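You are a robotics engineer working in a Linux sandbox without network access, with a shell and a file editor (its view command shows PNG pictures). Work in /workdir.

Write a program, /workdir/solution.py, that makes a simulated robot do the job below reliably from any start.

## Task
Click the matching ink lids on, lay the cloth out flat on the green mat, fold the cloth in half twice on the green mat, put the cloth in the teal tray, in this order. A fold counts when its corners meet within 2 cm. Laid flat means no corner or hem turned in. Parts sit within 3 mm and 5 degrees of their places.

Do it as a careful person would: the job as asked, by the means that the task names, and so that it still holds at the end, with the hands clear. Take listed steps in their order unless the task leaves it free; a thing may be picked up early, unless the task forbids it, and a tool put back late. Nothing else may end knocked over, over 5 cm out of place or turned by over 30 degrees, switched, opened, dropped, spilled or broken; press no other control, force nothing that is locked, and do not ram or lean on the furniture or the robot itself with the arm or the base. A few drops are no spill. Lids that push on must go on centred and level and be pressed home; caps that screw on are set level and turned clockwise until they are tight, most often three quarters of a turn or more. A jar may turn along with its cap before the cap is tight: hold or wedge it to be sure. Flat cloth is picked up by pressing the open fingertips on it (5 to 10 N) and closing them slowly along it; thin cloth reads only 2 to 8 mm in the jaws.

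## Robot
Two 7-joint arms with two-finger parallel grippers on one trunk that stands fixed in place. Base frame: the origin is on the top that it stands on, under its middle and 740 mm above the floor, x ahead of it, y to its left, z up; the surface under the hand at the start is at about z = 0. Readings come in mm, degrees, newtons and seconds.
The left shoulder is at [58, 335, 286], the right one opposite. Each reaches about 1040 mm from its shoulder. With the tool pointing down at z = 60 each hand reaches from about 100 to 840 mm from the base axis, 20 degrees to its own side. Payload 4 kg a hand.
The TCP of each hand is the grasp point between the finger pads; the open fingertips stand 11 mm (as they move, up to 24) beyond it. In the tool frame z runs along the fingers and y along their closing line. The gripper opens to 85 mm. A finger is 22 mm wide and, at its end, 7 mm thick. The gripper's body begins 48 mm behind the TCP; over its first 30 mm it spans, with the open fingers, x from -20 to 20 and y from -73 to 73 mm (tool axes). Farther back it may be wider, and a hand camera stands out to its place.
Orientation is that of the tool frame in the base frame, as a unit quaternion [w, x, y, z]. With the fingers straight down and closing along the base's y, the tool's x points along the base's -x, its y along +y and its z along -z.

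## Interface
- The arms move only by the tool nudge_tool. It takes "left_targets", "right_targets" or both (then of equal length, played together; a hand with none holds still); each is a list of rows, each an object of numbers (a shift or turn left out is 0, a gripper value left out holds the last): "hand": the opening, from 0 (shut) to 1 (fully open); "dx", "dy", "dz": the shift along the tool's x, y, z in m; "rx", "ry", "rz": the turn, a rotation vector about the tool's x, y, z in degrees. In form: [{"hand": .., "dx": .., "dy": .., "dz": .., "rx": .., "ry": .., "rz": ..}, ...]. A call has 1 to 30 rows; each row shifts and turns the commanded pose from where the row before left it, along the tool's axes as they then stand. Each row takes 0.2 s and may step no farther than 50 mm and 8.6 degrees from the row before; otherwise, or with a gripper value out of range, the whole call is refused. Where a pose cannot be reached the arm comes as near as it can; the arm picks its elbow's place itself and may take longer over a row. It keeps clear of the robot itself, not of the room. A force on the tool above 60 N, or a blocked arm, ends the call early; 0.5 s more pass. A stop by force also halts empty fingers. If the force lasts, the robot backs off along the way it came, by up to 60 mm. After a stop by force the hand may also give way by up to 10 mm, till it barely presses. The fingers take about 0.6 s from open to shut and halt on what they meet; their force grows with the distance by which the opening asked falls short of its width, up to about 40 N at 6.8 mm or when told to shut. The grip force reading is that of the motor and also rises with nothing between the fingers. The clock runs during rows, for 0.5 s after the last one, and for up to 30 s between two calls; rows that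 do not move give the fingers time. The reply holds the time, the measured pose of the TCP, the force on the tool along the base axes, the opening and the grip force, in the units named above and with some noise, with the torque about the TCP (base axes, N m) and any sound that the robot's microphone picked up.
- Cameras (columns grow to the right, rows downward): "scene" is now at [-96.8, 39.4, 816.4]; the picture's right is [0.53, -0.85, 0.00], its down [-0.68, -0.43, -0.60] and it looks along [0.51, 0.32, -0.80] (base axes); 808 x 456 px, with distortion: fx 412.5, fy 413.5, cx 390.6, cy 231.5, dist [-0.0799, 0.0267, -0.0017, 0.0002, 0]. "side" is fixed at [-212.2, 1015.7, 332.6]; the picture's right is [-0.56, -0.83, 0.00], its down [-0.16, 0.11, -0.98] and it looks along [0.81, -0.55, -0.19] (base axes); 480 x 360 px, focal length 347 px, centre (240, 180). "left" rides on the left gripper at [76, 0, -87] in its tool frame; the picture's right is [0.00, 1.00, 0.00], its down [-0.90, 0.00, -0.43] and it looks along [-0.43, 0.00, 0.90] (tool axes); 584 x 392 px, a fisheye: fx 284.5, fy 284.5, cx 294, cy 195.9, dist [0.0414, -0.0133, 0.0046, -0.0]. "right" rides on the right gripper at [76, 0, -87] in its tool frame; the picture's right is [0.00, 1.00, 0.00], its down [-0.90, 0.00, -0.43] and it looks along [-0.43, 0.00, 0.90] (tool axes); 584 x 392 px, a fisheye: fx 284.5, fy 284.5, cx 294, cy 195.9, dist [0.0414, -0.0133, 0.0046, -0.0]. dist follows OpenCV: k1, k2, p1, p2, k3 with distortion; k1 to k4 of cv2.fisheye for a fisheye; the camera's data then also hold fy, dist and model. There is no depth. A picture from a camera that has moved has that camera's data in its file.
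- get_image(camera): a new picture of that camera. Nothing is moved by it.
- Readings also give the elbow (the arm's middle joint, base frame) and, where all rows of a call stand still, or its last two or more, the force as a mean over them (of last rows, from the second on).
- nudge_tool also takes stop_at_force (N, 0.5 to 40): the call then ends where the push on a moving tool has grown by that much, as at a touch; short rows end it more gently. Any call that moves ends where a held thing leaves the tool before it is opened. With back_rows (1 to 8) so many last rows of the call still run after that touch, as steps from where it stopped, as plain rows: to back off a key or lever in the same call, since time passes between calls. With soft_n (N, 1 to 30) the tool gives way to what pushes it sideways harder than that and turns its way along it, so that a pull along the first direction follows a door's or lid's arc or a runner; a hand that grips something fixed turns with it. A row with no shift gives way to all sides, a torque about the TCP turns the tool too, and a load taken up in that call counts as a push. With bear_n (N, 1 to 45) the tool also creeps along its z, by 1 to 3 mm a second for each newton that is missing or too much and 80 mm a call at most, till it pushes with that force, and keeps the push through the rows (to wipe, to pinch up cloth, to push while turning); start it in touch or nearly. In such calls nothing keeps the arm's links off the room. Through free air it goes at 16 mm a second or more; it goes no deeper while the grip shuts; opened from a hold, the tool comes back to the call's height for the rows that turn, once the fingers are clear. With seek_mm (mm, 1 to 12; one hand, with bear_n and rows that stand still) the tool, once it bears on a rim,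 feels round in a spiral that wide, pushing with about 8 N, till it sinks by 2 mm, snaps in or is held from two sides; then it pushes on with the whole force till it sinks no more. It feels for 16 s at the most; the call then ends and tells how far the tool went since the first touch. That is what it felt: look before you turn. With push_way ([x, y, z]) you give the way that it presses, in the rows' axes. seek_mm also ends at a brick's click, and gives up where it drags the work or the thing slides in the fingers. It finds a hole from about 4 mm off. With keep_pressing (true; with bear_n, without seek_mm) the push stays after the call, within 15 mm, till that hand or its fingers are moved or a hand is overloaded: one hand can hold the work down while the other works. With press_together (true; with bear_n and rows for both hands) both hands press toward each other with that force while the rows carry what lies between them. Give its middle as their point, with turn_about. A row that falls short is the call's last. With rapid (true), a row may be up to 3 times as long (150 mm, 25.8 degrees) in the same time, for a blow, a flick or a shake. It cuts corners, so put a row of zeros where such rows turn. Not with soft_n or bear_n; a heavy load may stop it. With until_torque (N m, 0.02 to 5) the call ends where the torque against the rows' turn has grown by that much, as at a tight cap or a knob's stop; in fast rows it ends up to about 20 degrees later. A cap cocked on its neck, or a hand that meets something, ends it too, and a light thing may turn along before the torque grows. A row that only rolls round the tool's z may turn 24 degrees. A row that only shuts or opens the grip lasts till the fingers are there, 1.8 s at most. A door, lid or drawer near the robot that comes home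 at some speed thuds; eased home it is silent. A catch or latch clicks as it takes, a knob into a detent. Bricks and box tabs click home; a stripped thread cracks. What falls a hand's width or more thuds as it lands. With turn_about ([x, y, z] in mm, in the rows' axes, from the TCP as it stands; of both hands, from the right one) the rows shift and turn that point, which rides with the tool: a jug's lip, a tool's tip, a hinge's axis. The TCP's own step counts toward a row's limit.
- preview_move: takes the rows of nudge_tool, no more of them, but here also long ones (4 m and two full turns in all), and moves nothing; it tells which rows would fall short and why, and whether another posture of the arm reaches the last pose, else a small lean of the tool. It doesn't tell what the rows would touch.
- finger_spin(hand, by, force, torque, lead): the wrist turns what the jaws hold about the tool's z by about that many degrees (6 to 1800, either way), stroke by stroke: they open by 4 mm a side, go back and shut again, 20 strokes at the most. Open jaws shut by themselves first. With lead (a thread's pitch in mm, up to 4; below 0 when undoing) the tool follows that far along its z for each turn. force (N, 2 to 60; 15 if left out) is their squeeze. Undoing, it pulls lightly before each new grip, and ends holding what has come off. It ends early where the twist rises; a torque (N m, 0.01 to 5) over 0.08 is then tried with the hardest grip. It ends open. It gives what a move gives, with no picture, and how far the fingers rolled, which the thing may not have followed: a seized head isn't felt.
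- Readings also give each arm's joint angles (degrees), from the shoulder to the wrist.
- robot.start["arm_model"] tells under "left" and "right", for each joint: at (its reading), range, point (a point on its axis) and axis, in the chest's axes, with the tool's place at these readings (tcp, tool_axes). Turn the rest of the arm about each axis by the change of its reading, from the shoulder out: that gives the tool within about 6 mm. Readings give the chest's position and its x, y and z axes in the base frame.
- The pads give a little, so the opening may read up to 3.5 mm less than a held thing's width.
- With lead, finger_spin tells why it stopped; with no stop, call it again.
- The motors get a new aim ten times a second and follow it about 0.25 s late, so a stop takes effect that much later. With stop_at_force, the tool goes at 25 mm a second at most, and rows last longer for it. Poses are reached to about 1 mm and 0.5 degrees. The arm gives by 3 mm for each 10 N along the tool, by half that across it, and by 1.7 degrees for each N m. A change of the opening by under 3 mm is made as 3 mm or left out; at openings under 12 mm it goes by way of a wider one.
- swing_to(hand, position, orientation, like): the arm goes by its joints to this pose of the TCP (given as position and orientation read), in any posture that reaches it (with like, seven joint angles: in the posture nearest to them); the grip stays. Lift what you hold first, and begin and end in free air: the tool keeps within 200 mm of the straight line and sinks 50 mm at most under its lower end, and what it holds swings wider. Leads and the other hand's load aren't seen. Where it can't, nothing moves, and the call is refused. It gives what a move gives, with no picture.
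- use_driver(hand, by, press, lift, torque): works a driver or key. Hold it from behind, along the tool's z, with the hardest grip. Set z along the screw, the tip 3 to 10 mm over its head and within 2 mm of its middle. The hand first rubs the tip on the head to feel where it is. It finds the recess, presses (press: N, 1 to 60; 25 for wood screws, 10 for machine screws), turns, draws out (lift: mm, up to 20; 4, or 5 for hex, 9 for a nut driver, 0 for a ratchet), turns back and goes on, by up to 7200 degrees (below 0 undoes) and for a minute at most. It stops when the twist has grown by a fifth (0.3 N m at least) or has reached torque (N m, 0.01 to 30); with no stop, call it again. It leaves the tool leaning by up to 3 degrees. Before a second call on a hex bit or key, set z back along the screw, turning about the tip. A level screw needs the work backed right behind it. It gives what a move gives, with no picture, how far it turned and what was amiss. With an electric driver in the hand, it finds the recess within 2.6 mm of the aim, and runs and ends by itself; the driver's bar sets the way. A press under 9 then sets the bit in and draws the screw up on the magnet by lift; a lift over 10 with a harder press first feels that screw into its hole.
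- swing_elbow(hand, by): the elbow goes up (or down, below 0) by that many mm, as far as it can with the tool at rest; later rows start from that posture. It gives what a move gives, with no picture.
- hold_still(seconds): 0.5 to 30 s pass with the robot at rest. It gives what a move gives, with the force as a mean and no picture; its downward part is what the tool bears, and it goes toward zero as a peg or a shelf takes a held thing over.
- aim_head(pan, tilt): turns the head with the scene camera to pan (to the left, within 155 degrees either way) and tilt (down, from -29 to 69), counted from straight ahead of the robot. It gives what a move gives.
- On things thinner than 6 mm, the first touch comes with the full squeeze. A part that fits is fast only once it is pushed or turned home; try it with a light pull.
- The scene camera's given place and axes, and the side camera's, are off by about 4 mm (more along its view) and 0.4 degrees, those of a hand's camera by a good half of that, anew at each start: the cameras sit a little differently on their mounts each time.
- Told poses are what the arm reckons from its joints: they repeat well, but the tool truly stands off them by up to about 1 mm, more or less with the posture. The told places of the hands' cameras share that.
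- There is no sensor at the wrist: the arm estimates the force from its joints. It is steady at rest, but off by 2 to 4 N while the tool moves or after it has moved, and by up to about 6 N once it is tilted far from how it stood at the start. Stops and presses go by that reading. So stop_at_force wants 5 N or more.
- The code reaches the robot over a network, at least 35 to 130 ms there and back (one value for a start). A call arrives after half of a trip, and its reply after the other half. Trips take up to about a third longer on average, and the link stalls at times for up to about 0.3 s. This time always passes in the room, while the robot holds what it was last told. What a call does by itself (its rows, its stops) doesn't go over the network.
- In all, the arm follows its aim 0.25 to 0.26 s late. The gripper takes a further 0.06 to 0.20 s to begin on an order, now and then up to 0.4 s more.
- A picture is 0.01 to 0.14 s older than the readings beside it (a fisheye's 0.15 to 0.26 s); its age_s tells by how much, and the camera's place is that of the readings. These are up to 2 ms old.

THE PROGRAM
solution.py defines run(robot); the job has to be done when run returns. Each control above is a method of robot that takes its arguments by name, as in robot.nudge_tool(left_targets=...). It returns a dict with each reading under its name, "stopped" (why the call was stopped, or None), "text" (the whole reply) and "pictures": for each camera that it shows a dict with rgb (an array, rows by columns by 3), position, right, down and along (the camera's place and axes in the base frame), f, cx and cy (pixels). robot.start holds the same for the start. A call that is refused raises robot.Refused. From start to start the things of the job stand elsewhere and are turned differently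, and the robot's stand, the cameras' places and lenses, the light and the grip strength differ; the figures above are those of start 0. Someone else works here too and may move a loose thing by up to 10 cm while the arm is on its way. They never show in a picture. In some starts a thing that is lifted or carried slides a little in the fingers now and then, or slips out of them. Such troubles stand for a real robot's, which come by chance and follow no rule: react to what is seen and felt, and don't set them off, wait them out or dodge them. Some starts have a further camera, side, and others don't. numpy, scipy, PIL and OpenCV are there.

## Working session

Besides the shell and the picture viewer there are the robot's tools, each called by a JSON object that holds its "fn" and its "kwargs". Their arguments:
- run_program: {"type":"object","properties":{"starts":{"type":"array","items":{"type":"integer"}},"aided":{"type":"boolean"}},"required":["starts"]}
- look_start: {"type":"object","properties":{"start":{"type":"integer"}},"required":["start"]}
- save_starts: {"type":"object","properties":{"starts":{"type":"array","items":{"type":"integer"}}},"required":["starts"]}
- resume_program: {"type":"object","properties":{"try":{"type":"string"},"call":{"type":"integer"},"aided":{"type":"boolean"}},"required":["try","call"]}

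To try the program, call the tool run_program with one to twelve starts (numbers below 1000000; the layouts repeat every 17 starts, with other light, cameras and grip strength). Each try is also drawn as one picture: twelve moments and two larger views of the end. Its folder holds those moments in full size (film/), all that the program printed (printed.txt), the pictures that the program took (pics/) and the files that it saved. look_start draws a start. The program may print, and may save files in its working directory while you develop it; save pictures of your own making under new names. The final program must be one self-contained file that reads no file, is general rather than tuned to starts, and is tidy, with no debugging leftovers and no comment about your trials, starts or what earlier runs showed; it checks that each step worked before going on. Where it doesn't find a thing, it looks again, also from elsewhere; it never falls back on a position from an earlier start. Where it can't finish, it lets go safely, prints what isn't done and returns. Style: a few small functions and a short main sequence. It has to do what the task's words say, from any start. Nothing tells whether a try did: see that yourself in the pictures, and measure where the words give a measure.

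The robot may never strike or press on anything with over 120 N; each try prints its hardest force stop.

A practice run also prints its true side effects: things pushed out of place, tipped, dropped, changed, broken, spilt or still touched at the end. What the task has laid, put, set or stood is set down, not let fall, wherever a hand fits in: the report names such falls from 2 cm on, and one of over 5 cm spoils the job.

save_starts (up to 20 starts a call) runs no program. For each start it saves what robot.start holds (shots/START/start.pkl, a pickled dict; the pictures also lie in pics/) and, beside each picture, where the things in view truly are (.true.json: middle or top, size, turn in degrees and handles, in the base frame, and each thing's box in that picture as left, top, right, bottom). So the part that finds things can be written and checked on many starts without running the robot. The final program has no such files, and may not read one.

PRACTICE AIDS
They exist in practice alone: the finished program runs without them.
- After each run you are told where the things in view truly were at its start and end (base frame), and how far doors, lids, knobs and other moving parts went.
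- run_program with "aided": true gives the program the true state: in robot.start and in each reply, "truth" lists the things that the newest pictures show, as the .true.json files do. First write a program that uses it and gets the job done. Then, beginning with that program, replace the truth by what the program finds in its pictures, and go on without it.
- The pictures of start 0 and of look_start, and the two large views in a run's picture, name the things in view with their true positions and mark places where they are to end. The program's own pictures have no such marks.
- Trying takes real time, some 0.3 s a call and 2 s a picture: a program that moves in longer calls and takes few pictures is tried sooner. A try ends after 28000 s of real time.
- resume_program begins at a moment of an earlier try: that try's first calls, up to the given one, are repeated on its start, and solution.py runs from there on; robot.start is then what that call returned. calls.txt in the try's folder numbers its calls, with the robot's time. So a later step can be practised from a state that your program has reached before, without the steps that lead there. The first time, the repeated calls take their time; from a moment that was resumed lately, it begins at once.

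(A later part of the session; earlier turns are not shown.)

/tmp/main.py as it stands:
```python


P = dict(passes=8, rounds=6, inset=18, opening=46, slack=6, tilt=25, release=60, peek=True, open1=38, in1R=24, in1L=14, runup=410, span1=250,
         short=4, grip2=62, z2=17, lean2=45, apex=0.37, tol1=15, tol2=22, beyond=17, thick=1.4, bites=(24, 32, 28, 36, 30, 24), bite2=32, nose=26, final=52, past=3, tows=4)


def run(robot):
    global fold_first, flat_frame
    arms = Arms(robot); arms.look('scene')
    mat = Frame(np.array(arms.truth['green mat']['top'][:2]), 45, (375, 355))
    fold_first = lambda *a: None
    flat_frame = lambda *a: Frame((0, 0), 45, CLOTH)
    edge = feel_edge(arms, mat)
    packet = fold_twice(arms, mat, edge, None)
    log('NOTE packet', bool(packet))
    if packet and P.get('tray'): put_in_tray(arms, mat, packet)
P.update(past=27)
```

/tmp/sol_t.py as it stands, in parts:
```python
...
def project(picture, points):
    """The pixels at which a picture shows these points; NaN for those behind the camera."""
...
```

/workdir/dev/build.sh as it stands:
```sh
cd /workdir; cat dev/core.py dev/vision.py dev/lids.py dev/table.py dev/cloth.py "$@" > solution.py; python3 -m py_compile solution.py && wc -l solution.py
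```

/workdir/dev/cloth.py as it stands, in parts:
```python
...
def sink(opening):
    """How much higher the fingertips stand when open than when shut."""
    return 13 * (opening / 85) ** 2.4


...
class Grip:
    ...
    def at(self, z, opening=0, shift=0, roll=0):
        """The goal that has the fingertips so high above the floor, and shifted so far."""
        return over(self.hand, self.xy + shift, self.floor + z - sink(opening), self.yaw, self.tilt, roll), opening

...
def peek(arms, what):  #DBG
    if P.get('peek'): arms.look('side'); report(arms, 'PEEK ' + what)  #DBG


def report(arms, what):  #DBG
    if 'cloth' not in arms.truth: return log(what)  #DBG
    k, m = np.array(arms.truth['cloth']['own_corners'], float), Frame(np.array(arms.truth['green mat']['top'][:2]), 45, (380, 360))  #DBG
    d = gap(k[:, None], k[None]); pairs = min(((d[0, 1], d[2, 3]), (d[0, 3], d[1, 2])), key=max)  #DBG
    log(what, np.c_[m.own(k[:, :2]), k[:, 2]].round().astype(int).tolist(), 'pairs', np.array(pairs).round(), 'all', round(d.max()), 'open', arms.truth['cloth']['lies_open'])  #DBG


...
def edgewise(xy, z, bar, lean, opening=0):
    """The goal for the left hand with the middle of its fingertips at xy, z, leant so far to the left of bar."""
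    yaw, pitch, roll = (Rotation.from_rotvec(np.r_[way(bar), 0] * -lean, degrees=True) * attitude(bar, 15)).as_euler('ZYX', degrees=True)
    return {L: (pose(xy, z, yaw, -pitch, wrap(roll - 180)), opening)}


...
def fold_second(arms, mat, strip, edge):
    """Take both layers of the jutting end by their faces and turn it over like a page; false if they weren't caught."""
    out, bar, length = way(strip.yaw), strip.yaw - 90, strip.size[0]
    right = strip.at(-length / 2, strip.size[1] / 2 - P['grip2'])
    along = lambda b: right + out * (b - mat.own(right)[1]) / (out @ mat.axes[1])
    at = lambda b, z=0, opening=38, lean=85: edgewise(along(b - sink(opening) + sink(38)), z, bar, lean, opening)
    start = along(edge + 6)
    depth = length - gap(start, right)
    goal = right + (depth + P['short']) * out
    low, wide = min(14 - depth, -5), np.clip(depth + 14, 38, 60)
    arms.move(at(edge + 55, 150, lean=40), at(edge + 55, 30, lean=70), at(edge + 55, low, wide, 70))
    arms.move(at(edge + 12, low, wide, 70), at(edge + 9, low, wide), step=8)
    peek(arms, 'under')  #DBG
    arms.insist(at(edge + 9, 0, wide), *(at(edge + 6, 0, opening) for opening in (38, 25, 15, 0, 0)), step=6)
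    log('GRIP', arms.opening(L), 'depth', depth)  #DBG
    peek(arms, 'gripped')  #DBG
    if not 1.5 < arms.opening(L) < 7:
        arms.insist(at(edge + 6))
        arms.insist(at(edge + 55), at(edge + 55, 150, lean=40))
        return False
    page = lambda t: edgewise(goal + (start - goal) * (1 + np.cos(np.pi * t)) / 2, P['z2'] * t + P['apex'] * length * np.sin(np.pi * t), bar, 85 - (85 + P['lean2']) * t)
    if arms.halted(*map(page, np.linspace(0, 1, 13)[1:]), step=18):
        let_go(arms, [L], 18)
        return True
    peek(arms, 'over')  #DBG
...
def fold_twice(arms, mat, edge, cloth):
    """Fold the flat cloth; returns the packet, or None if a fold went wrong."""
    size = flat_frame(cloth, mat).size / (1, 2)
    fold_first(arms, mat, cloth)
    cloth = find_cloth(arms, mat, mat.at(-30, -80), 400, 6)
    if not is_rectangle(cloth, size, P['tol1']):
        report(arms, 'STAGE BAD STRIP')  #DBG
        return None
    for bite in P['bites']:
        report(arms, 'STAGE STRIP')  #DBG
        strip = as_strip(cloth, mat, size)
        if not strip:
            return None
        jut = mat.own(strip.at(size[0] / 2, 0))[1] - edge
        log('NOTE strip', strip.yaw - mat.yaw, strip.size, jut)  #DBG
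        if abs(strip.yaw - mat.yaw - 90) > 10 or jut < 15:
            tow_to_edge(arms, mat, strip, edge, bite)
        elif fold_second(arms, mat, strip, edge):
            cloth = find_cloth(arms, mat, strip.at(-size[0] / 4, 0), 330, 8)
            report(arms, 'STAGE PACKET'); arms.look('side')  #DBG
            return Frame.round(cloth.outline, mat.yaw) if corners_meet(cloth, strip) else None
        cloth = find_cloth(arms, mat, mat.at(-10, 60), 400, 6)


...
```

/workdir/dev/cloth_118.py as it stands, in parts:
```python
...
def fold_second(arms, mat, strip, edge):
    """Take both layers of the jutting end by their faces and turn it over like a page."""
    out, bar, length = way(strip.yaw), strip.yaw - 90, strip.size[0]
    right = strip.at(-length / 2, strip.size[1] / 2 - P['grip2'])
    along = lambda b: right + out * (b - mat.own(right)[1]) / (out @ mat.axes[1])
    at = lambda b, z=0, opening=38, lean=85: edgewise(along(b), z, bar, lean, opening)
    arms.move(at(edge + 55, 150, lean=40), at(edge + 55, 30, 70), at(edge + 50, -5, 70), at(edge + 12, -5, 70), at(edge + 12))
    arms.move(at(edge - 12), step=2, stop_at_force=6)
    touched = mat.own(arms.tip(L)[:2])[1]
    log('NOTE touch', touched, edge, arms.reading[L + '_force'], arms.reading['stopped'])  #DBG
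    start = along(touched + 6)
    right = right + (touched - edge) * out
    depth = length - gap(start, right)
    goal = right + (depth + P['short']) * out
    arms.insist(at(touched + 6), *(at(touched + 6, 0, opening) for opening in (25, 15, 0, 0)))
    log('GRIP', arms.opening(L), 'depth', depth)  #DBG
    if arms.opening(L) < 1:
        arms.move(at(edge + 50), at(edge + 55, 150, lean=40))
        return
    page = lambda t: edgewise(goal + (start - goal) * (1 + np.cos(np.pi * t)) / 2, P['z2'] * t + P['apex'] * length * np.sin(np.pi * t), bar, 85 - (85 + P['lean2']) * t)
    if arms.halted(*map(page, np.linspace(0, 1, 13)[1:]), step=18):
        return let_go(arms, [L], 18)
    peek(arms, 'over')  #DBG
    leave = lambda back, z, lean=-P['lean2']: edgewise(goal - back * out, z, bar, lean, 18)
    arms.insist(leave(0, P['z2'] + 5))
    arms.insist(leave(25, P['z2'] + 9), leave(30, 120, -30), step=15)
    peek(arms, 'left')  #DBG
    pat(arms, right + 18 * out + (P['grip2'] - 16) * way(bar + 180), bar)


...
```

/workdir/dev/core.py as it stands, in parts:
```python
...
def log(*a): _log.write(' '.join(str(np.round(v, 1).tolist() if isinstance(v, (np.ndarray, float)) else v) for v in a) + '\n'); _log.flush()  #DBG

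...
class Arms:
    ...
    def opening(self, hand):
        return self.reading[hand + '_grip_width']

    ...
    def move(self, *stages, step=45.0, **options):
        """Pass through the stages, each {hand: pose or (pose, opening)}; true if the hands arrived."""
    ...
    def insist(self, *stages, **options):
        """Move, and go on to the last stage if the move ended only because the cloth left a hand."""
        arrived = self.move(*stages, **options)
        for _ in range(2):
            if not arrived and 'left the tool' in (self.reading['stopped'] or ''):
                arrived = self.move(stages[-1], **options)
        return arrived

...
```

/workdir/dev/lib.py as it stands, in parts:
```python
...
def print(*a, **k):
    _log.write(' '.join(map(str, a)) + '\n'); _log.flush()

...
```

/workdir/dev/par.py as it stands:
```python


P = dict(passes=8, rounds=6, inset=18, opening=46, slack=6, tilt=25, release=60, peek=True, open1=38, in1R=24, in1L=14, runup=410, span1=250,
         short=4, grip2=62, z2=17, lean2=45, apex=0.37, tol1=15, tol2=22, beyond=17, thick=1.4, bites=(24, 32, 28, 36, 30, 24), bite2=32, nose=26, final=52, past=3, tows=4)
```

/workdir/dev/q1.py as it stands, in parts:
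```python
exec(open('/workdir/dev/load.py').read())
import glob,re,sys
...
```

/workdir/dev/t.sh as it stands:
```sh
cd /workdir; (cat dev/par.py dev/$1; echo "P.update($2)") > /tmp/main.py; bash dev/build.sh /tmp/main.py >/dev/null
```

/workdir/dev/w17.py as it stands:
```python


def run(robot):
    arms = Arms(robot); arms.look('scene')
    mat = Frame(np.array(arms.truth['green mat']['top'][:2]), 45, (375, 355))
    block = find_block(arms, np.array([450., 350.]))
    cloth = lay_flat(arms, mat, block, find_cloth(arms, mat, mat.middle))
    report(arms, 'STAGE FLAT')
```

View /tmp/a.png

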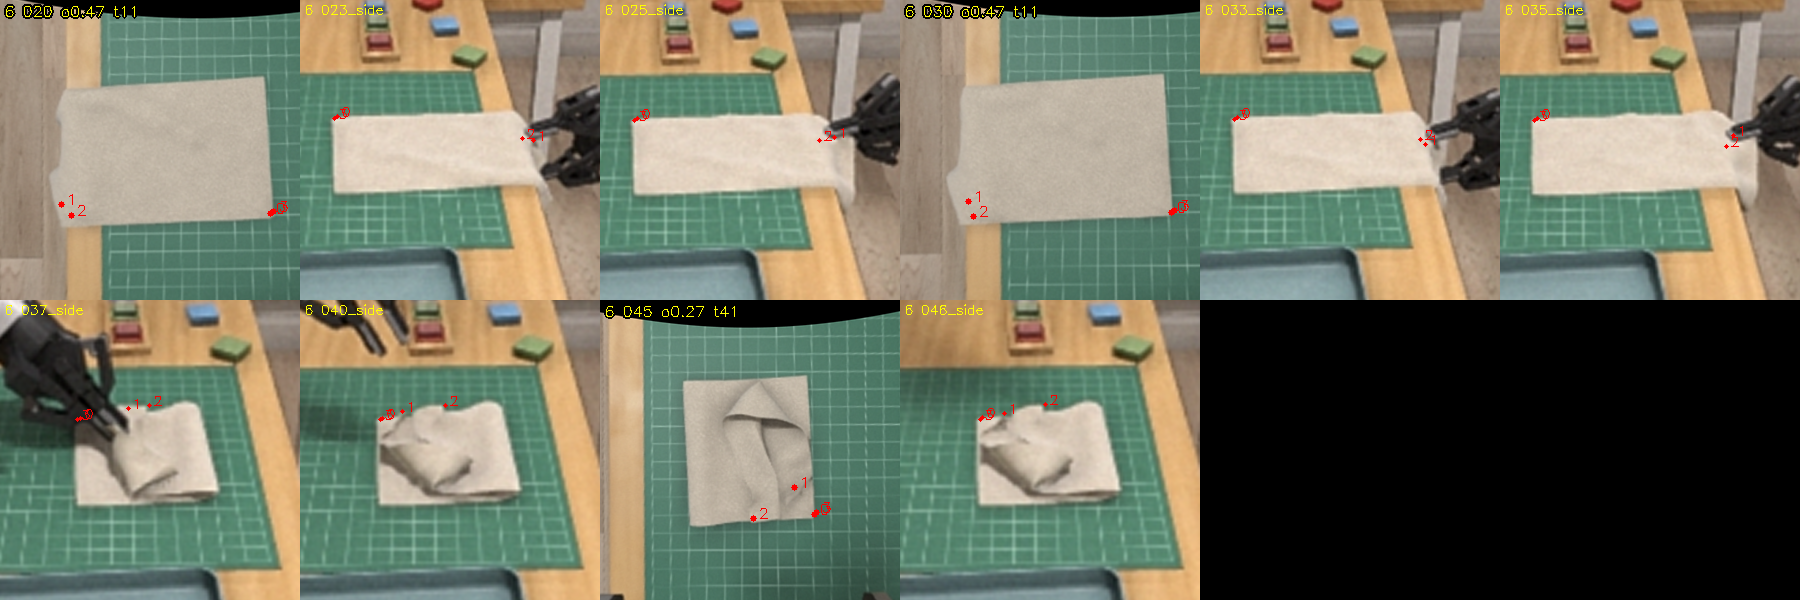

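```bash
cd /workdir; cat > dev/ed.py <<'EOF'
def sub(path, old, new):
    s=open(path).read(); assert s.count(old)==1,(path,old,s.count(old)); open(path,'w').write(s.replace(old,new))
def cut(path, start, end, new):
    s=open(path).read(); i=s.index(start); j=s.index(end,i) if end else len(s); open(path,'w').write(s[:i]+new+s[j:])
EOF
python3 - <<'EOF'
exec(open('dev/ed.py').read())
f='dev/cloth.py'
sub(f,"edgewise(along(b - sink(opening) + sink(38)), z,","edgewise(along(b), z,")
cut(f,"    low, wide = min(14","    log('GRIP', arms.opening(L), 'depth'","""    arms.move(at(edge + 55, 150, lean=40), at(edge + 55, 30, lean=70), at(edge + 50, -5, lean=70))
    arms.move(at(edge + 12, -5, lean=70), at(edge + 12), at(edge + 6), step=15)
    arms.insist(*(at(edge + 6, 0, opening) for opening in (25, 15, 0, 0)))
""")
sub(f,"    peek(arms, 'gripped')  #DBG\n","")
sub(f,"        elif fold_second(","        elif jut > 37:\n            return None\n        elif fold_second(")
sub('dev/par.py','past=3','past=4')
EOF
bash dev/t.sh w17.py ""
```

```text
(no output)
```

{"fn": "resume_program", "kwargs": {"try": "115_start6", "call": 146, "aided": true}}

```text
start 6: the program crashed; ended at 862 s after 214 calls; force stops 0; side effects: none; picture: runs/120_start6/film.png
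truly, at the start (base frame, mm): ink pad block middle [422.0, 308.0, 13.0], turned -132.0 degrees; red ink pad lid middle [294.0, 296.0, 8.0], turned -1.0 degrees; green ink pad lid middle [398.0, 469.0, 8.0], turned -170.0 degrees; blue ink pad lid middle [345.0, 378.0, 8.0], turned -127.0 degrees; cloth middle [510.0, 174.0, 19.0], its own corners [[578.0, 130.0, 1.0], [493.0, 73.0, 1.0], [384.0, 180.0, 1.0], [574.0, 274.0, 2.0]], 32% lying open; green mat top [677.0, 500.0, 2.0], turned -135.0 degrees; cloth tray top [897.0, 734.0, 4.0], turned -132.0 degrees
truly, at the end (base frame, mm): ink pad block middle [422.0, 308.0, 13.0], turned -132.0 degrees; red ink pad lid middle [294.0, 296.0, 8.0], turned -1.0 degrees; green ink pad lid middle [376.0, 470.0, 8.0], turned -178.0 degrees; blue ink pad lid middle [345.0, 378.0, 8.0], turned -127.0 degrees; cloth middle [615.0, 514.0, 5.0], its own corners [[406.0, 545.0, 2.0], [568.0, 337.0, 27.0], [821.0, 481.0, 6.0], [672.0, 706.0, 3.0]], 97% lying open; green mat top [677.0, 500.0, 2.0], turned -135.0 degrees; cloth tray top [897.0, 735.0, 4.0], turned -132.0 degrees
Traceback (most recent call last):
  File "solution.py", line 1284, in run
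    cloth = lay_flat(arms, mat, block, find_cloth(arms, mat, mat.middle))
  File "solution.py", line 1046, in lay_flat
    raise Trouble('the cloth does not lie flat')
<run_path>.Trouble: the cloth does not lie flat
```

```bash
cd /workdir; grep "PASS\|SPAN\|GRIP\|SLIDE\|STAGE\|PEEK\|stopped\|   cloth\|block" runs/120_start6/log.txt | cut -c1-200; python3 dev/stage.py 120 300 'PASS' 'STAGE FLAT' - 260 1
```

```text
   block [418.8, 310.2] -131.7
   cloth [5.0, 37.6] 27 True [[-73.2, -32.9], [85.9, -30.8], [84.9, 106.1], [-73.2, 107.1]]
PASS [0.0, 1.0] [[-54.0, 90.0], [51.0, 89.0]] 1003.9
GRIP [(10.0, np.float64(0.0))]
PEEK shaken [[81, -26, 393], [71, -17, 432], [52, -8, 430], [85, -62, 195]] pairs [201.0, 20.0] all 243 open 0.1
   cloth [-161.9, -145.0] 25 True [[-257.1, -196.5], [-133.0, -231.5], [-57.7, -103.2], [-224.2, -93.6]]
PASS [1.0, 0.0] [[-83.0, -117.0], [-140.0, -208.0]] 889.8
GRIP [(9.6, np.float64(37.0)), (7.0, np.float64(0.0))]
SPAN 250
PEEK hang [[-564, -62, 152], [-569, -292, 171], [-564, -272, 267], [-544, -35, 322]] pairs [173.0, 98.0] all 299 open 0.2
   cloth [-282.5, -159.4] 49 False [[-352.9, -292.0], [-205.4, -282.4], [-190.6, -47.0], [-349.7, -30.0]]
   cloth [-284.1, -164.0] 48 True [[-356.7, -293.1], [-209.3, -285.7], [-192.3, -65.0], [-346.1, -27.9]]
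PASS [0.0, -1.0] [[-340.0, -274.0], [-228.0, -269.0]] 699.1
[38] t=397.0 r n=12 p=[592.8, 31.9, 141.8, 45.1, 22.0, -0.3] F=[0.2, 1.6, -0.4] w=46.2 gf=0.0 l n=12 p=[683.9, 142.9, 159.5, 47.7, 22.4, 0.3] F=[2.0, 0.0, 0.7] w=46.2 gf=0.0 ['stops so far: 1', 'stopp
   cloth [-284.0, -164.0] 48 True [[-356.2, -293.4], [-208.7, -286.0], [-192.8, -64.3], [-345.6, -28.2]]
PASS [-1.0, 0.0] [[-328.0, -47.0], [-337.0, -276.0]] 701.6
GRIP [(2.2, np.float64(0.0)), (5.2, np.float64(0.0))]
[48] t=422.3 r n=6 p=[719.1, 158.3, 352.0, 45.9, 37.0, 1.6] F=[-4.4, 5.4, -2.1] w=2.2 gf=32.7 l n=6 p=[560.3, 330.2, 352.1, 89.5, -0.6, -0.8] F=[3.3, -5.4, 0.7] w=1.5 gf=33.1 ['stops so far: 1', "stop
SPAN 220.6
PEEK hang [[-196, -29, 312], [-217, -272, 355], [-165, -324, 107], [-200, -66, 78]] pairs [237.0, 259.0] all 360 open 0.1
   cloth [-392.8, -160.2] 90 True [[-541.7, -281.4], [-256.4, -295.2], [-227.7, -43.8], [-526.8, -28.9]]
PASS [0.0, 1.0] [[-247.0, -61.0], [-510.0, -48.0]] 528.9
GRIP [(7.0, np.float64(25.0)), (5.2, np.float64(15.0))]
[61] t=464.2 r n=5 p=[345.1, 96.8, 104.4, 41.7, 25.0, -0.2] F=[-0.5, 0.3, -0.4] w=3.0 gf=11.0 l n=5 p=[540.5, 277.5, 109.6, 42.1, 14.8, -0.2] F=[1.3, 0.4, 1.6] w=0.0 gf=26.6 ['stops so far: 1', 'stopp
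   cloth [-405.1, -133.8] 87 True [[-559.3, -246.1], [-263.3, -262.0], [-253.8, -19.1], [-522.2, 5.3]]
PASS [0.0, -1.0] [[-540.0, -229.0], [-280.0, -243.0]] 493.7
GRIP [(12.9, np.float64(25.0)), (5.5, np.float64(25.0))]
SPAN 271.0
PEEK hang [[-149, 121, 87], [-148, 128, 355], [137, 129, 342], [134, 149, 111]] pairs [268.0, 232.0] all 384 open 0.1
   cloth [-16.2, -76.5] 95 True [[-157.4, -199.6], [139.6, -201.7], [127.9, 51.8], [-173.3, 49.7]]
SLIDE 1 93 [([-150.0, 34.0], [10.0, 180.0]), ([76.0, 37.0], [10.0, 176.0])]
   cloth [-7.7, 73.9] 91 True [[-134.7, -49.9], [145.3, -52.0], [149.6, 196.2], [-165.5, 197.3]]
SLIDE -1 -93 [([-102.0, -35.0], [1.0, -178.0]), ([85.0, -33.0], [1.0, -181.0])]
   cloth [-0.2, -81.6] 99 True [[-145.3, -202.6], [144.2, -231.2], [149.6, 39.2], [-144.2, 67.9]]
SLIDE 1 93 [([-123.0, 49.0], [-16.0, 165.0]), ([100.0, 31.0], [-16.0, 183.0])]
   cloth [-4.7, 72.8] 91 True [[-130.5, -54.1], [155.9, -45.6], [147.4, 196.2], [-161.2, 197.3]]
SLIDE -1 -19 [([-94.0, -39.0], [-7.0, -100.0]), ([132.0, -28.0], [-7.0, -112.0])]
   cloth [19.0, 8.9] 100 True [[-145.3, -79.5], [144.2, -163.3], [183.5, 115.6], [-109.2, 172.9]]
SLIDE -1 -93 [([-98.0, -86.0], [-3.0, -127.0]), ([123.0, -141.0], [3.0, -72.0])]
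   cloth [36.7, -49.0] 96 False [[-131.5, -120.9], [143.2, -232.3], [190.9, 42.4], [-60.5, 134.7]]
   cloth [40.2, -48.0] 99 True [[-133.0, -116.9], [141.7, -232.5], [214.9, 35.8], [-62.0, 134.5]]
PASS [-1.0, 0.0] [[-50.0, 112.0], [-111.0, -104.0]] 918.6
GRIP [(3.7, np.float64(40.0)), (5.2, np.float64(0.0))]
[120] t=623.2 r n=4 p=[660.4, 337.9, 99.7, 29.5, 40.8, -0.5] F=[-0.4, 2.3, -1.9] w=3.7 gf=10.8 l n=4 p=[562.9, 546.1, 105.6, 74.3, -0.2, 0.1] F=[-0.2, -1.0, 0.9] w=0.0 gf=26.8 ['stops so far: 1', 'sto
   cloth [16.2, -55.2] 98 True [[-155.0, -134.9], [118.7, -232.5], [192.9, 30.5], [-99.8, 109.0]]
SLIDE 1 93 [([-42.0, 83.0], [-60.0, 130.0]), ([176.0, 21.0], [-51.0, 193.0])]
   cloth [31.1, 54.4] 93 False [[-56.2, -105.0], [192.0, -32.9], [155.9, 196.2], [-150.6, 125.2]]
   cloth [34.6, 52.9] 95 True [[-55.8, -106.8], [219.9, -24.1], [155.2, 195.5], [-151.3, 124.4]]
SLIDE -1 -93 [([-14.0, -87.0], [-87.0, -127.0]), ([199.0, -11.0], [-74.0, -202.0])]
   cloth [-1.6, -89.1] 98 True [[-142.1, -218.5], [140.0, -231.2], [152.7, 40.3], [-148.5, 44.5]]
SLIDE 1 93 [([-133.0, 28.0], [-7.0, 186.0]), ([132.0, 28.0], [-7.0, 186.0])]
   cloth [38.3, 49.8] 92 False [[-33.9, -120.9], [193.0, -33.9], [158.0, 196.2], [-144.2, 116.7]]
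   cloth [44.2, 48.5] 96 True [[-32.8, -123.1], [221.8, -27.7], [161.3, 196.1], [-144.1, 115.5]]
SLIDE -1 -93 [([7.0, -96.0], [-107.0, -118.0]), ([179.0, -26.0], [-93.0, -188.0])]
   cloth [50.3, -58.5] 77 False [[129.4, -244.0], [189.9, 26.5], [-66.8, 102.9], [-61.5, -152.7]]
   cloth [51.1, -58.5] 77 True [[-63.1, -150.8], [127.8, -244.1], [203.1, 17.9], [-67.4, 101.6]]
SLIDE 1 93 [([-26.0, 80.0], [-73.0, 133.0]), ([188.0, 8.0], [-61.0, 205.0])]
   cloth [42.5, 46.2] 92 False [[-17.0, -131.5], [193.0, -33.9], [158.0, 196.2], [-142.1, 101.8]]
   cloth [48.8, 46.0] 95 True [[-19.1, -132.0], [221.7, -22.7], [160.2, 195.8], [-141.0, 102.5]]
PASS [0.0, 1.0] [[148.0, 173.0], [-119.0, 91.0]] 941.6
GRIP [(4.4, np.float64(42.0)), (5.9, np.float64(15.0))]
SPAN 262.0
PEEK hang [[-157, -219, 326], [-94, -240, 96], [187, -211, 150], [136, -167, 288]] pairs [239.0, 153.0] all 386 open 0.2
   cloth [7.7, 68.7] 81 False [[-99.1, -64.6], [187.3, -5.2], [138.5, 185.8], [-164.9, 179.4]]
   cloth [8.3, 69.9] 81 True [[-96.2, -65.0], [190.2, -1.3], [138.2, 188.5], [-164.1, 181.1]]
SLIDE -1 -19 [([-54.0, -42.0], [-46.0, -97.0]), ([165.0, 8.0], [-40.0, -147.0])]
   cloth [-16.9, -12.2] 98 True [[-149.6, -153.8], [151.7, -130.5], [116.7, 127.3], [-179.3, 113.5]]
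SLIDE -1 -93 [([-99.0, -139.0], [-1.0, -74.0]), ([125.0, -121.0], [0.0, -93.0])]
   cloth [-7.6, -85.0] 100 True [[-146.4, -222.7], [145.3, -221.7], [141.1, 52.0], [-163.3, 48.8]]
SLIDE 1 93 [([-143.0, 32.0], [3.0, 182.0]), ([123.0, 33.0], [3.0, 181.0])]
   cloth [-52.4, 40.7] 94 False [[-227.0, -29.7], [31.8, -144.2], [131.5, 110.3], [-165.5, 197.3]]
   cloth [-52.6, 41.6] 94 True [[-224.3, -29.3], [33.5, -142.8], [131.1, 109.6], [-168.1, 196.6]]
SLIDE -1 -93 [([-190.0, -28.0], [89.0, -186.0]), ([16.0, -121.0], [109.0, -93.0])]
   cloth [-20.2, -73.4] 95 True [[-132.6, -225.9], [132.6, -206.8], [120.9, 67.9], [-193.0, 40.3]]
SLIDE 1 93 [([-167.0, 31.0], [27.0, 183.0]), ([99.0, 50.0], [27.0, 164.0])]
   cloth [-33.5, 54.2] 96 True [[-201.5, -40.3], [84.9, -112.4], [137.9, 154.9], [-167.6, 197.3]]
```

View /tmp/a.png

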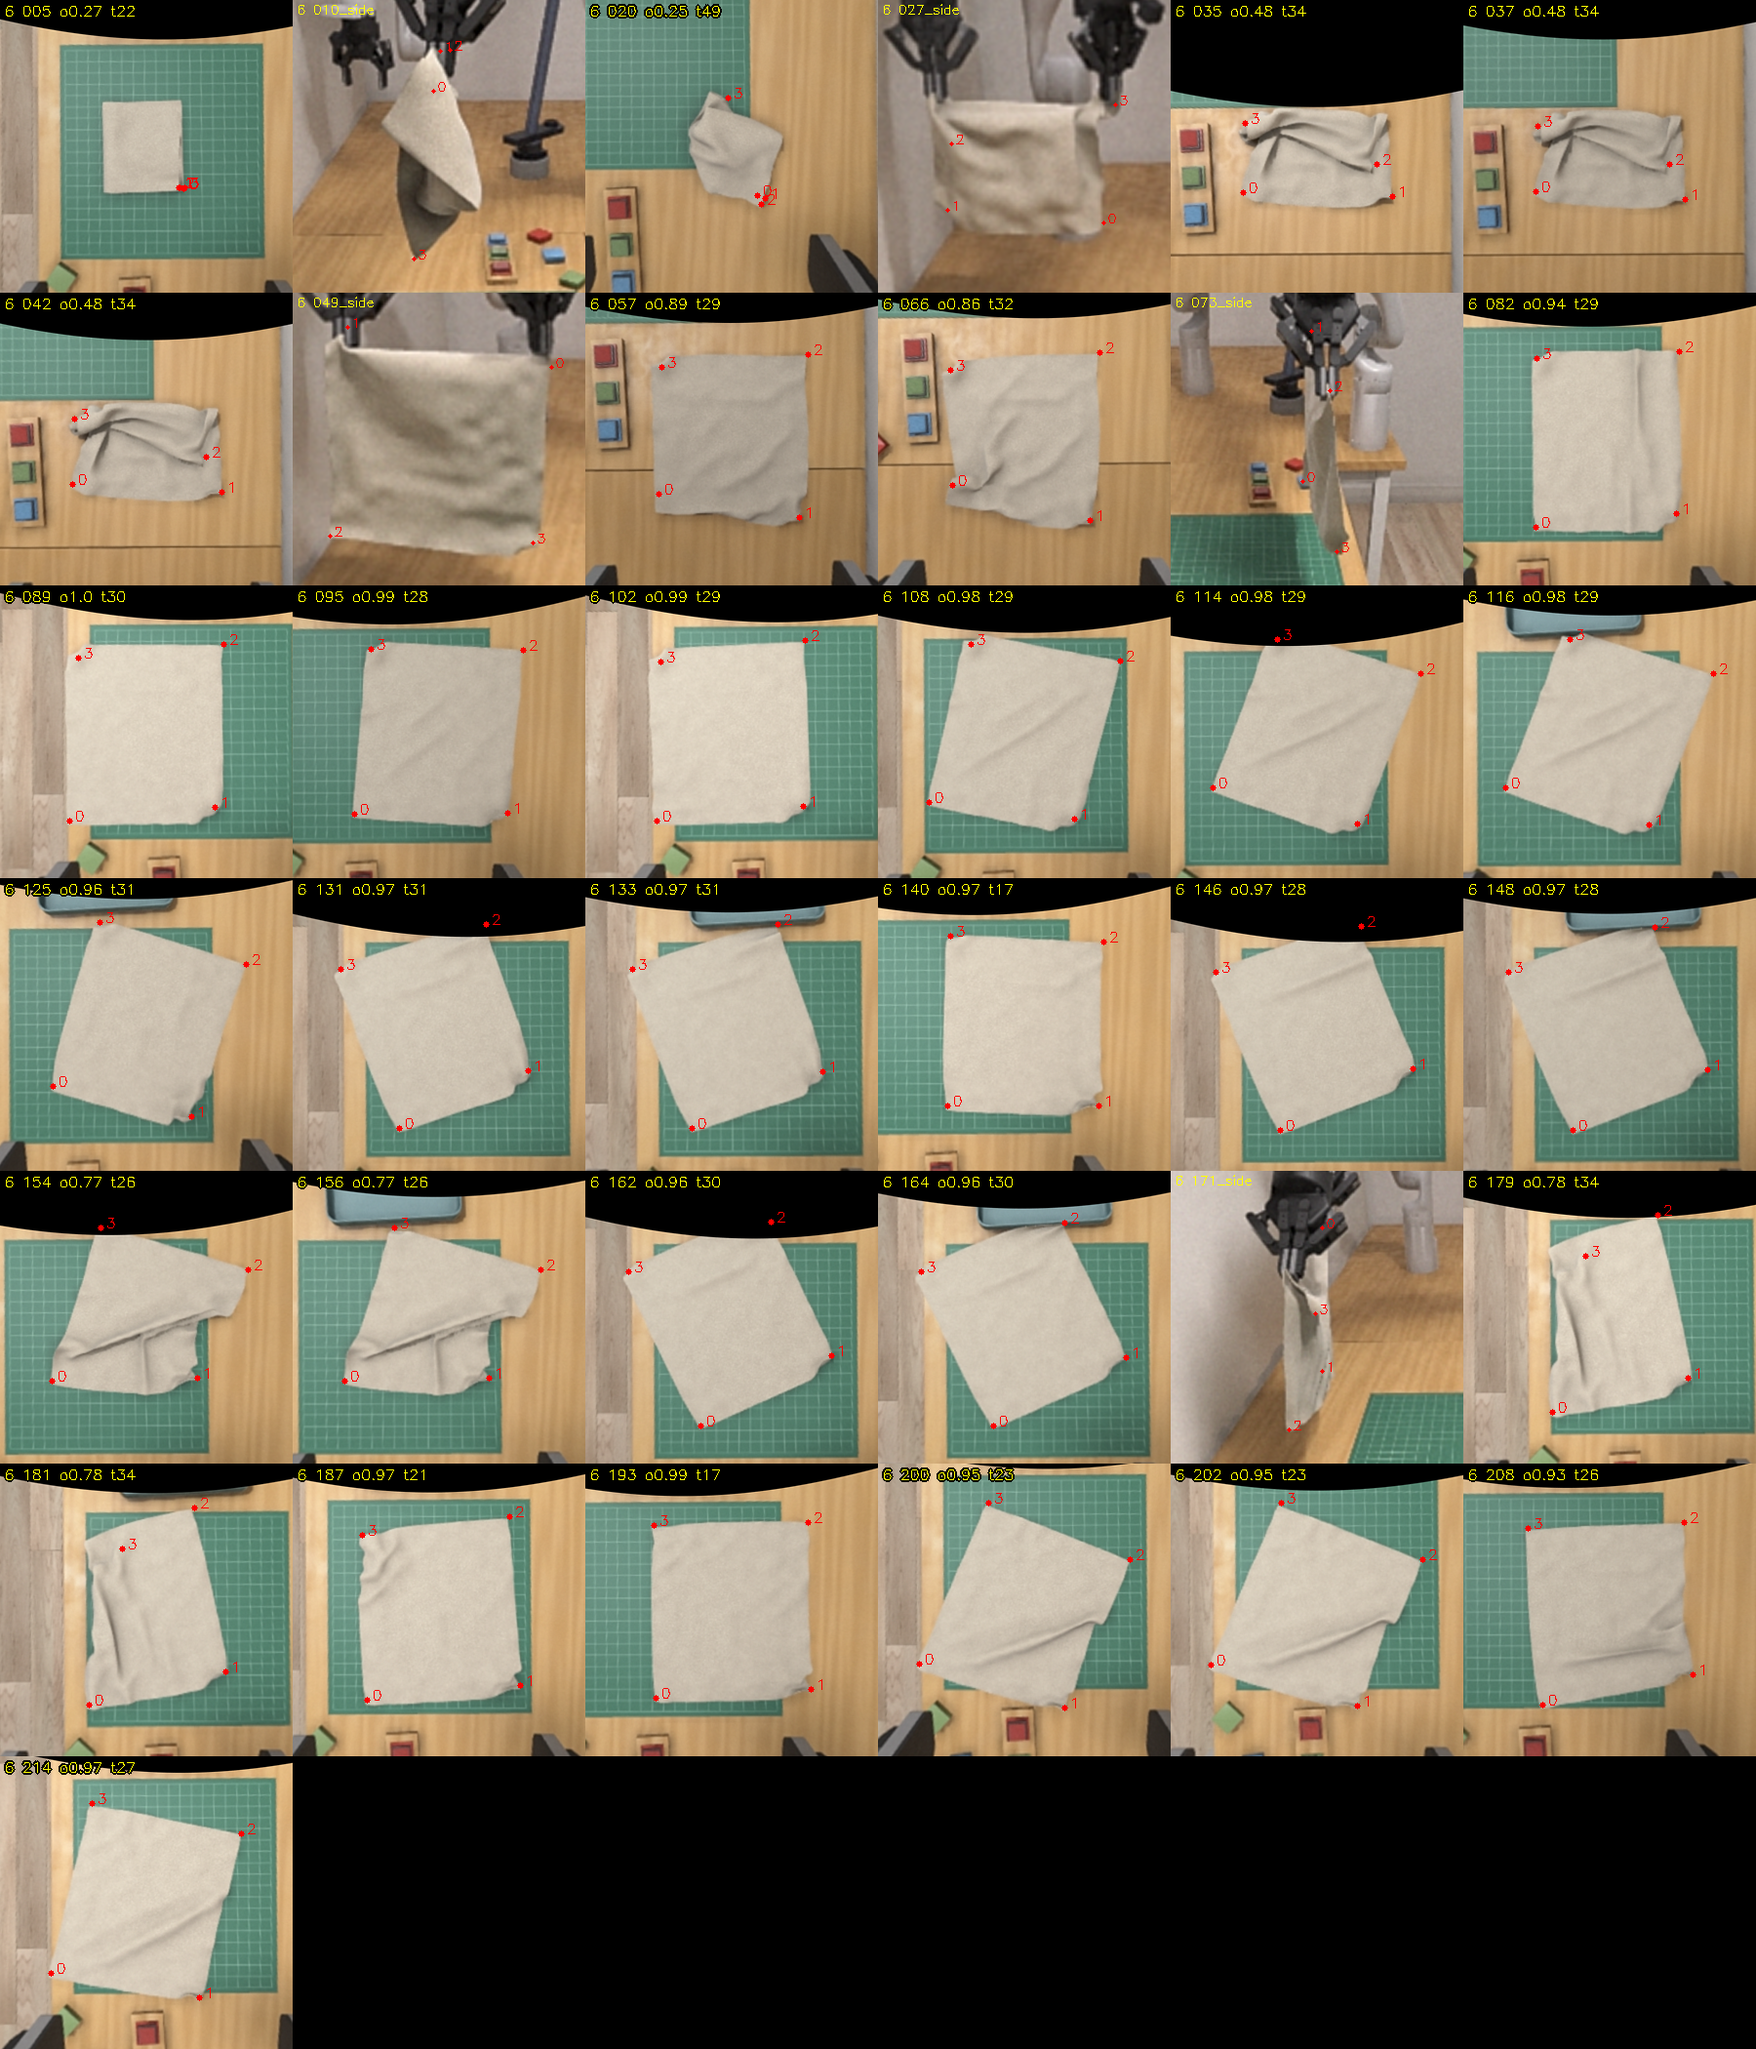

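```bash
cd /workdir; cat > dev/corner.py <<'EOF'
# python3 dev/corner.py RUNDIR corner n1,n2,...
import pickle,cv2,numpy as np,sys,glob
sys.path.insert(0,'/workdir/dev'); from geo import project
ims=[]
for n in sys.argv[3].split(','):
    f=glob.glob(f'runs/{sys.argv[1]}/look{int(n):03d}_*.pkl')[0]
    pic,truth,rd=pickle.load(open(f,'rb')); c=np.array(truth['cloth']['own_corners'],float)[int(sys.argv[2])]
    m=project(pic,c[None])[0]; S=300; s=S/70
    im=cv2.warpAffine(pic['rgb'][:,:,::-1],np.array([[s,0,S/2-s*m[0]],[0,s,S/2-s*m[1]]]),(S,S),flags=cv2.INTER_CUBIC)
    cv2.circle(im,(S//2,S//2),2,(0,0,255),-1); cv2.putText(im,f'{n} z={c[2]}',(4,14),0,0.5,(0,255,255),1); ims.append(im)
while len(ims)%6: ims.append(ims[0]*0)
cv2.imwrite('/tmp/a.png',np.vstack([np.hstack(ims[i:i+6]) for i in range(0,len(ims),6)]))
EOF
python3 dev/corner.py 120_start6 1 20,27,35,57,73,82,89,95,102,140,187,193; grep -A5 "^SLIDE" runs/120_start6/log.txt | grep -v "ELBOW\|picture\|--" | cut -c1-250 | sed -n '1,4p;15,19p;31,45p'
```

```text
SLIDE 1 93 [([-150.0, 34.0], [10.0, 180.0]), ([76.0, 37.0], [10.0, 176.0])]
[83] t=525.2 r n=17 p=[533.4, 405.2, 70.8, 44.6, 56.2, 0.3] F=[-1.1, 2.7, -2.0] w=0.0 gf=24.5 l n=17 p=[704.6, 580.3, 70.4, 44.9, 0.0, 0.1] F=[-0.2, -1.4, 0.2] w=0.0 gf=23.9 ['stops so far: 1']
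[84] t=527.2 r n=3 p=[533.7, 404.1, 25.6, 44.6, 56.4, 0.4] F=[-0.9, 4.6, 0.6] w=0.0 gf=24.8 l n=3 p=[705.1, 580.7, 27.5, 44.9, 0.3, 0.0] F=[0.3, -1.8, 4.2] w=0.0 gf=23.8 ['stops so far: 1']
[85] t=531.8 r n=20 p=[412.9, 537.2, 22.6, 44.9, 56.2, 0.0] F=[-0.2, 0.9, 2.0] w=0.0 gf=24.8 l n=20 p=[587.9, 711.0, 25.3, 44.8, 0.2, -0.1] F=[0.2, -3.5, 2.2] w=0.0 gf=24.1 ['stops so far: 1']
[98] t=567.8 r n=20 p=[412.5, 537.2, 23.7, 45.3, 56.1, -0.2] F=[-1.2, 1.7, -0.3] w=0.0 gf=26.2 l n=20 p=[586.7, 707.9, 25.4, 45.0, 0.3, -0.2] F=[1.4, -3.8, 5.3] w=0.0 gf=26.4 ['stops so far: 1']
[99] t=568.9 r n=2 p=[413.2, 537.3, 81.0, 45.2, 56.1, -0.1] F=[-1.6, 2.3, -2.1] w=0.0 gf=26.8 l n=2 p=[586.0, 707.3, 79.4, 45.0, 0.1, 0.1] F=[0.6, -1.7, -0.4] w=0.0 gf=26.4 ['stops so far: 1']
SLIDE -1 -19 [([-94.0, -39.0], [-7.0, -100.0]), ([132.0, -28.0], [-7.0, -112.0])]
[103] t=580.5 r n=17 p=[626.7, 393.2, 74.3, 45.0, 43.0, -0.3] F=[-0.5, 2.1, -2.4] w=0.0 gf=27.0 l n=17 p=[782.4, 566.9, 73.4, 44.9, 22.8, 0.5] F=[-0.5, -0.5, 1.5] w=0.0 gf=26.4 ['stops so far: 1']
[104] t=581.7 r n=3 p=[626.4, 393.2, 28.5, 45.1, 43.2, -0.4] F=[-1.5, 2.7, -0.9] w=0.0 gf=26.5 l n=3 p=[783.1, 567.5, 29.4, 45.0, 22.9, 0.4] F=[-0.2, -0.7, 4.2] w=0.0 gf=26.5 ['stops so far: 1']
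[127] t=641.5 r n=11 p=[520.3, 410.4, 27.8, 45.0, 30.7, 0.3] F=[-0.7, 1.9, 6.4] w=0.0 gf=26.8 l n=11 p=[783.2, 635.0, 29.1, 45.1, 14.1, 0.0] F=[0.2, -0.2, 3.9] w=0.0 gf=26.8 ['stops so far: 1']
[128] t=646.1 r n=20 p=[413.4, 459.4, 25.9, 45.0, 30.5, -0.2] F=[3.4, -1.9, 6.2] w=0.0 gf=26.4 l n=20 p=[610.4, 734.2, 27.2, 45.2, 14.0, -0.1] F=[0.6, -1.1, 4.1] w=0.0 gf=26.4 ['stops so far: 1']
[129] t=647.1 r n=2 p=[407.3, 455.7, 75.9, 45.1, 30.0, -0.1] F=[-0.2, 1.9, -0.9] w=0.0 gf=26.9 l n=2 p=[610.0, 734.2, 80.5, 45.1, 14.1, 0.0] F=[0.9, -0.3, 1.9] w=0.0 gf=26.5 ['stops so far: 1']
[130] t=651.2 l n=16 p=[632.1, 453.8, 371.1, 45.0, 10.0, -0.1] F=[-0.6, 0.0, 1.6] w=85.1 gf=0.0 r n=16 p=[330.9, -201.8, 240.6, 20.0, 0.2, 0.3] F=[-1.3, 0.3, 0.4] w=85.1 gf=0.0 ['stops so far: 1']
SLIDE -1 -93 [([-14.0, -87.0], [-87.0, -127.0]), ([199.0, -11.0], [-74.0, -202.0])]
[134] t=658.2 r n=19 p=[714.0, 414.6, 72.9, 44.6, 66.7, 0.6] F=[-1.2, 2.6, -2.5] w=0.0 gf=27.0 l n=19 p=[816.5, 621.9, 70.8, 45.2, 37.0, -0.3] F=[0.9, 1.2, 3.4] w=0.0 gf=26.8 ['stops so far: 1']
[135] t=659.4 r n=3 p=[713.7, 414.9, 28.0, 45.5, 72.8, -0.1] F=[-0.4, 1.6, 4.0] w=0.0 gf=26.3 l n=3 p=[816.9, 622.8, 27.6, 45.3, 37.2, -0.4] F=[2.1, 1.9, 4.4] w=0.0 gf=27.2 ['stops so far: 1']
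   resync right [1.5, 2.1, 9.0, 0.5, -0.2, -0.1]
[136] t=664.9 r n=24 p=[745.4, 267.8, 26.1, 44.3, 41.5, 0.4] F=[-1.7, 4.7, 7.3] w=0.0 gf=26.3 l n=24 p=[905.6, 426.1, 26.6, 45.2, 37.1, -0.2] F=[-0.8, 1.0, 4.0] w=0.0 gf=27.0 ['stops so far: 1']
[137] t=666.7 r n=2 p=[742.9, 264.1, 68.1, 44.5, 40.1, 0.0] F=[-0.4, 1.2, -0.6] w=0.0 gf=26.3 l n=2 p=[906.3, 426.3, 78.9, 45.2, 37.0, -0.3] F=[0.9, 0.6, 2.1] w=0.0 gf=26.6 ['stops so far: 1']
SLIDE 1 93 [([-133.0, 28.0], [-7.0, 186.0]), ([132.0, 28.0], [-7.0, 186.0])]
[141] t=676.9 r n=17 p=[550.0, 412.2, 71.9, 44.8, 56.3, 0.0] F=[-1.9, 2.0, -2.4] w=0.0 gf=26.6 l n=17 p=[749.1, 609.5, 71.7, 45.0, 7.2, 0.1] F=[-0.2, -1.9, 1.6] w=0.0 gf=26.9 ['stops so far: 1']
[142] t=678.9 r n=3 p=[550.5, 411.3, 26.5, 44.9, 56.3, 0.1] F=[-1.9, 2.9, -1.5] w=0.0 gf=26.9 l n=3 p=[749.8, 609.3, 28.1, 45.0, 6.2, 0.0] F=[0.4, -0.3, 3.1] w=0.0 gf=26.2 ['stops so far: 1']
[143] t=683.5 r n=20 p=[413.7, 538.7, 25.5, 45.0, 56.3, -0.0] F=[0.0, 1.5, -2.9] w=0.0 gf=26.3 l n=20 p=[614.6, 735.9, 25.9, 45.0, 6.2, -0.2] F=[1.1, -2.1, 5.4] w=0.0 gf=27.0 ['stops so far: 1']
[144] t=685.3 r n=2 p=[413.2, 538.1, 81.5, 44.8, 56.3, 0.0] F=[-0.2, 2.7, -1.3] w=0.0 gf=26.6 l n=2 p=[613.9, 736.0, 79.2, 45.0, 6.1, -0.0] F=[2.2, -0.2, 0.1] w=0.0 gf=27.0 ['stops so far: 1']
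```

View /tmp/a.png

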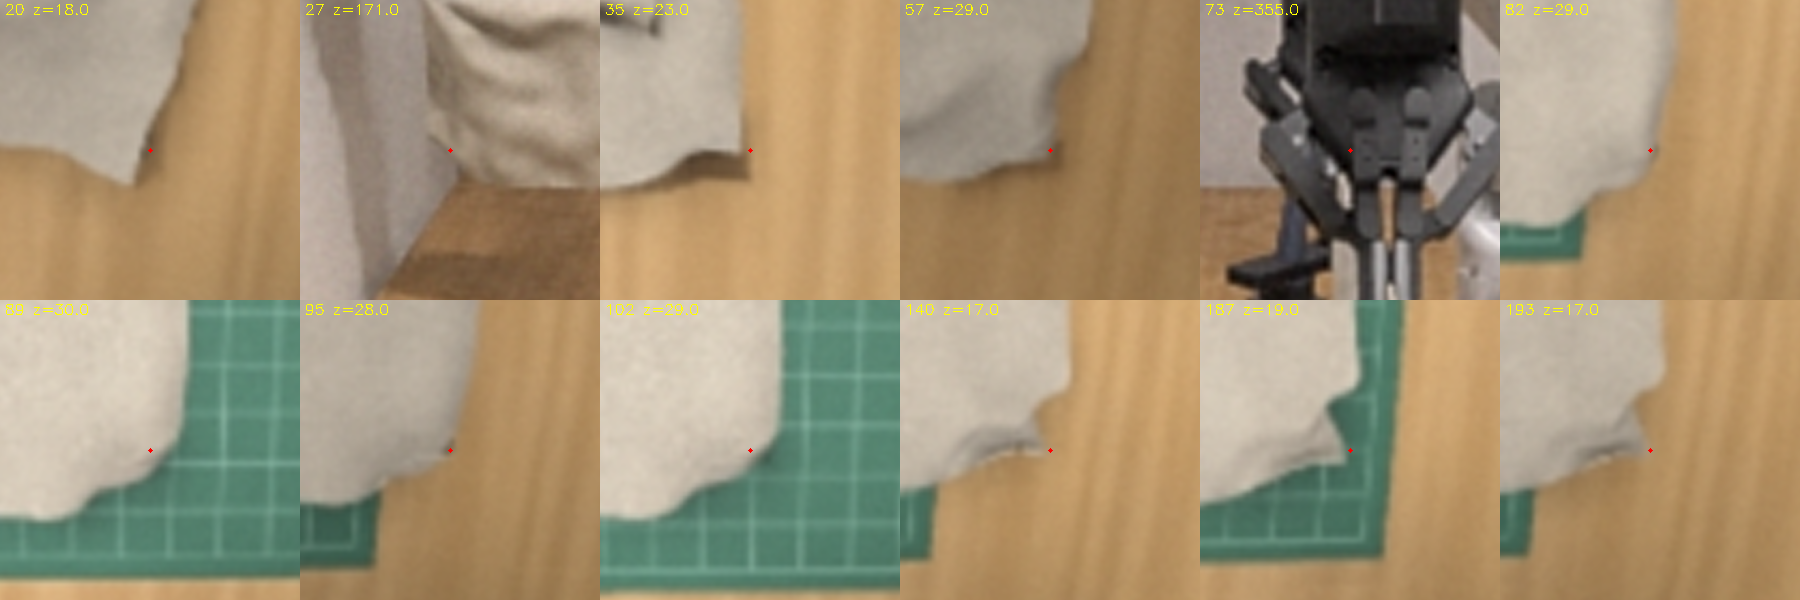

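```bash
cd /workdir; cat > dev/moved.py <<'EOF'
import pickle,glob,sys,numpy as np
for d in sorted(glob.glob(f'/workdir/runs/{sys.argv[1]}_*')):
    last={}
    for f in sorted(glob.glob(d+'/look*.pkl')):
        p,t,r=pickle.load(open(f,'rb'))
        for k,v in t.items():
            if 'lid' in k or k=='cloth': continue
            xy=np.array((v.get('middle') or v.get('top') or v.get('centre'))[:2])
            if k in last and np.linalg.norm(xy-last[k])>6: print(d.split('/')[-1],f.split('/')[-1],r['time_s'],k,last[k],xy)
            last[k]=xy
EOF
python3 dev/moved.py 118; grep -n "STAGE\|PASS" runs/118_start9/log.txt | head -5 | cut -c1-100; cat runs/118_start9/report.txt 2>/dev/null | head; ls runs/118_start9 | grep -v look
```

```text
118_start13 look117_left.pkl 226.4 ink pad block [388. 310.] [300. 407.]
118_start2 look081_left.pkl 110.3 ink pad block [448. 416.] [364. 371.]
118_start2 look214_left.pkl 396.3 ink pad block [364. 371.] [450. 418.]
118_start4 look041_scene.pkl 57.3 ink pad block [404. 296.] [402. 303.]
118_start5 look043_scene.pkl 70.4 ink pad block [416. 308.] [413. 316.]
118_start9 look081_left.pkl 102.5 ink pad block [501. 384.] [383. 362.]
118_start9 look138_left.pkl 266.4 ink pad block [383. 362.] [324. 410.]
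80:STAGE LIDS 75.6
106:PASS [-1.0, 0.0] [[-374.0, -149.0], [-355.0, -14.0]]
136:PASS [1.0, 0.0] [[-414.0, -277.0], [-341.0, -64.0]]
169:PASS [0.0, -1.0] [[-436.0, -299.0], [-221.0, -271.0]]
217:STAGE FLAT [[118, -152, 3], [-154, -160, 4], [-165, 154, 3], [110, 163, 3]] pairs [272.0, 276.0]
calls.txt
film
film.png
log.txt
pics
printed.txt
solution.py
```

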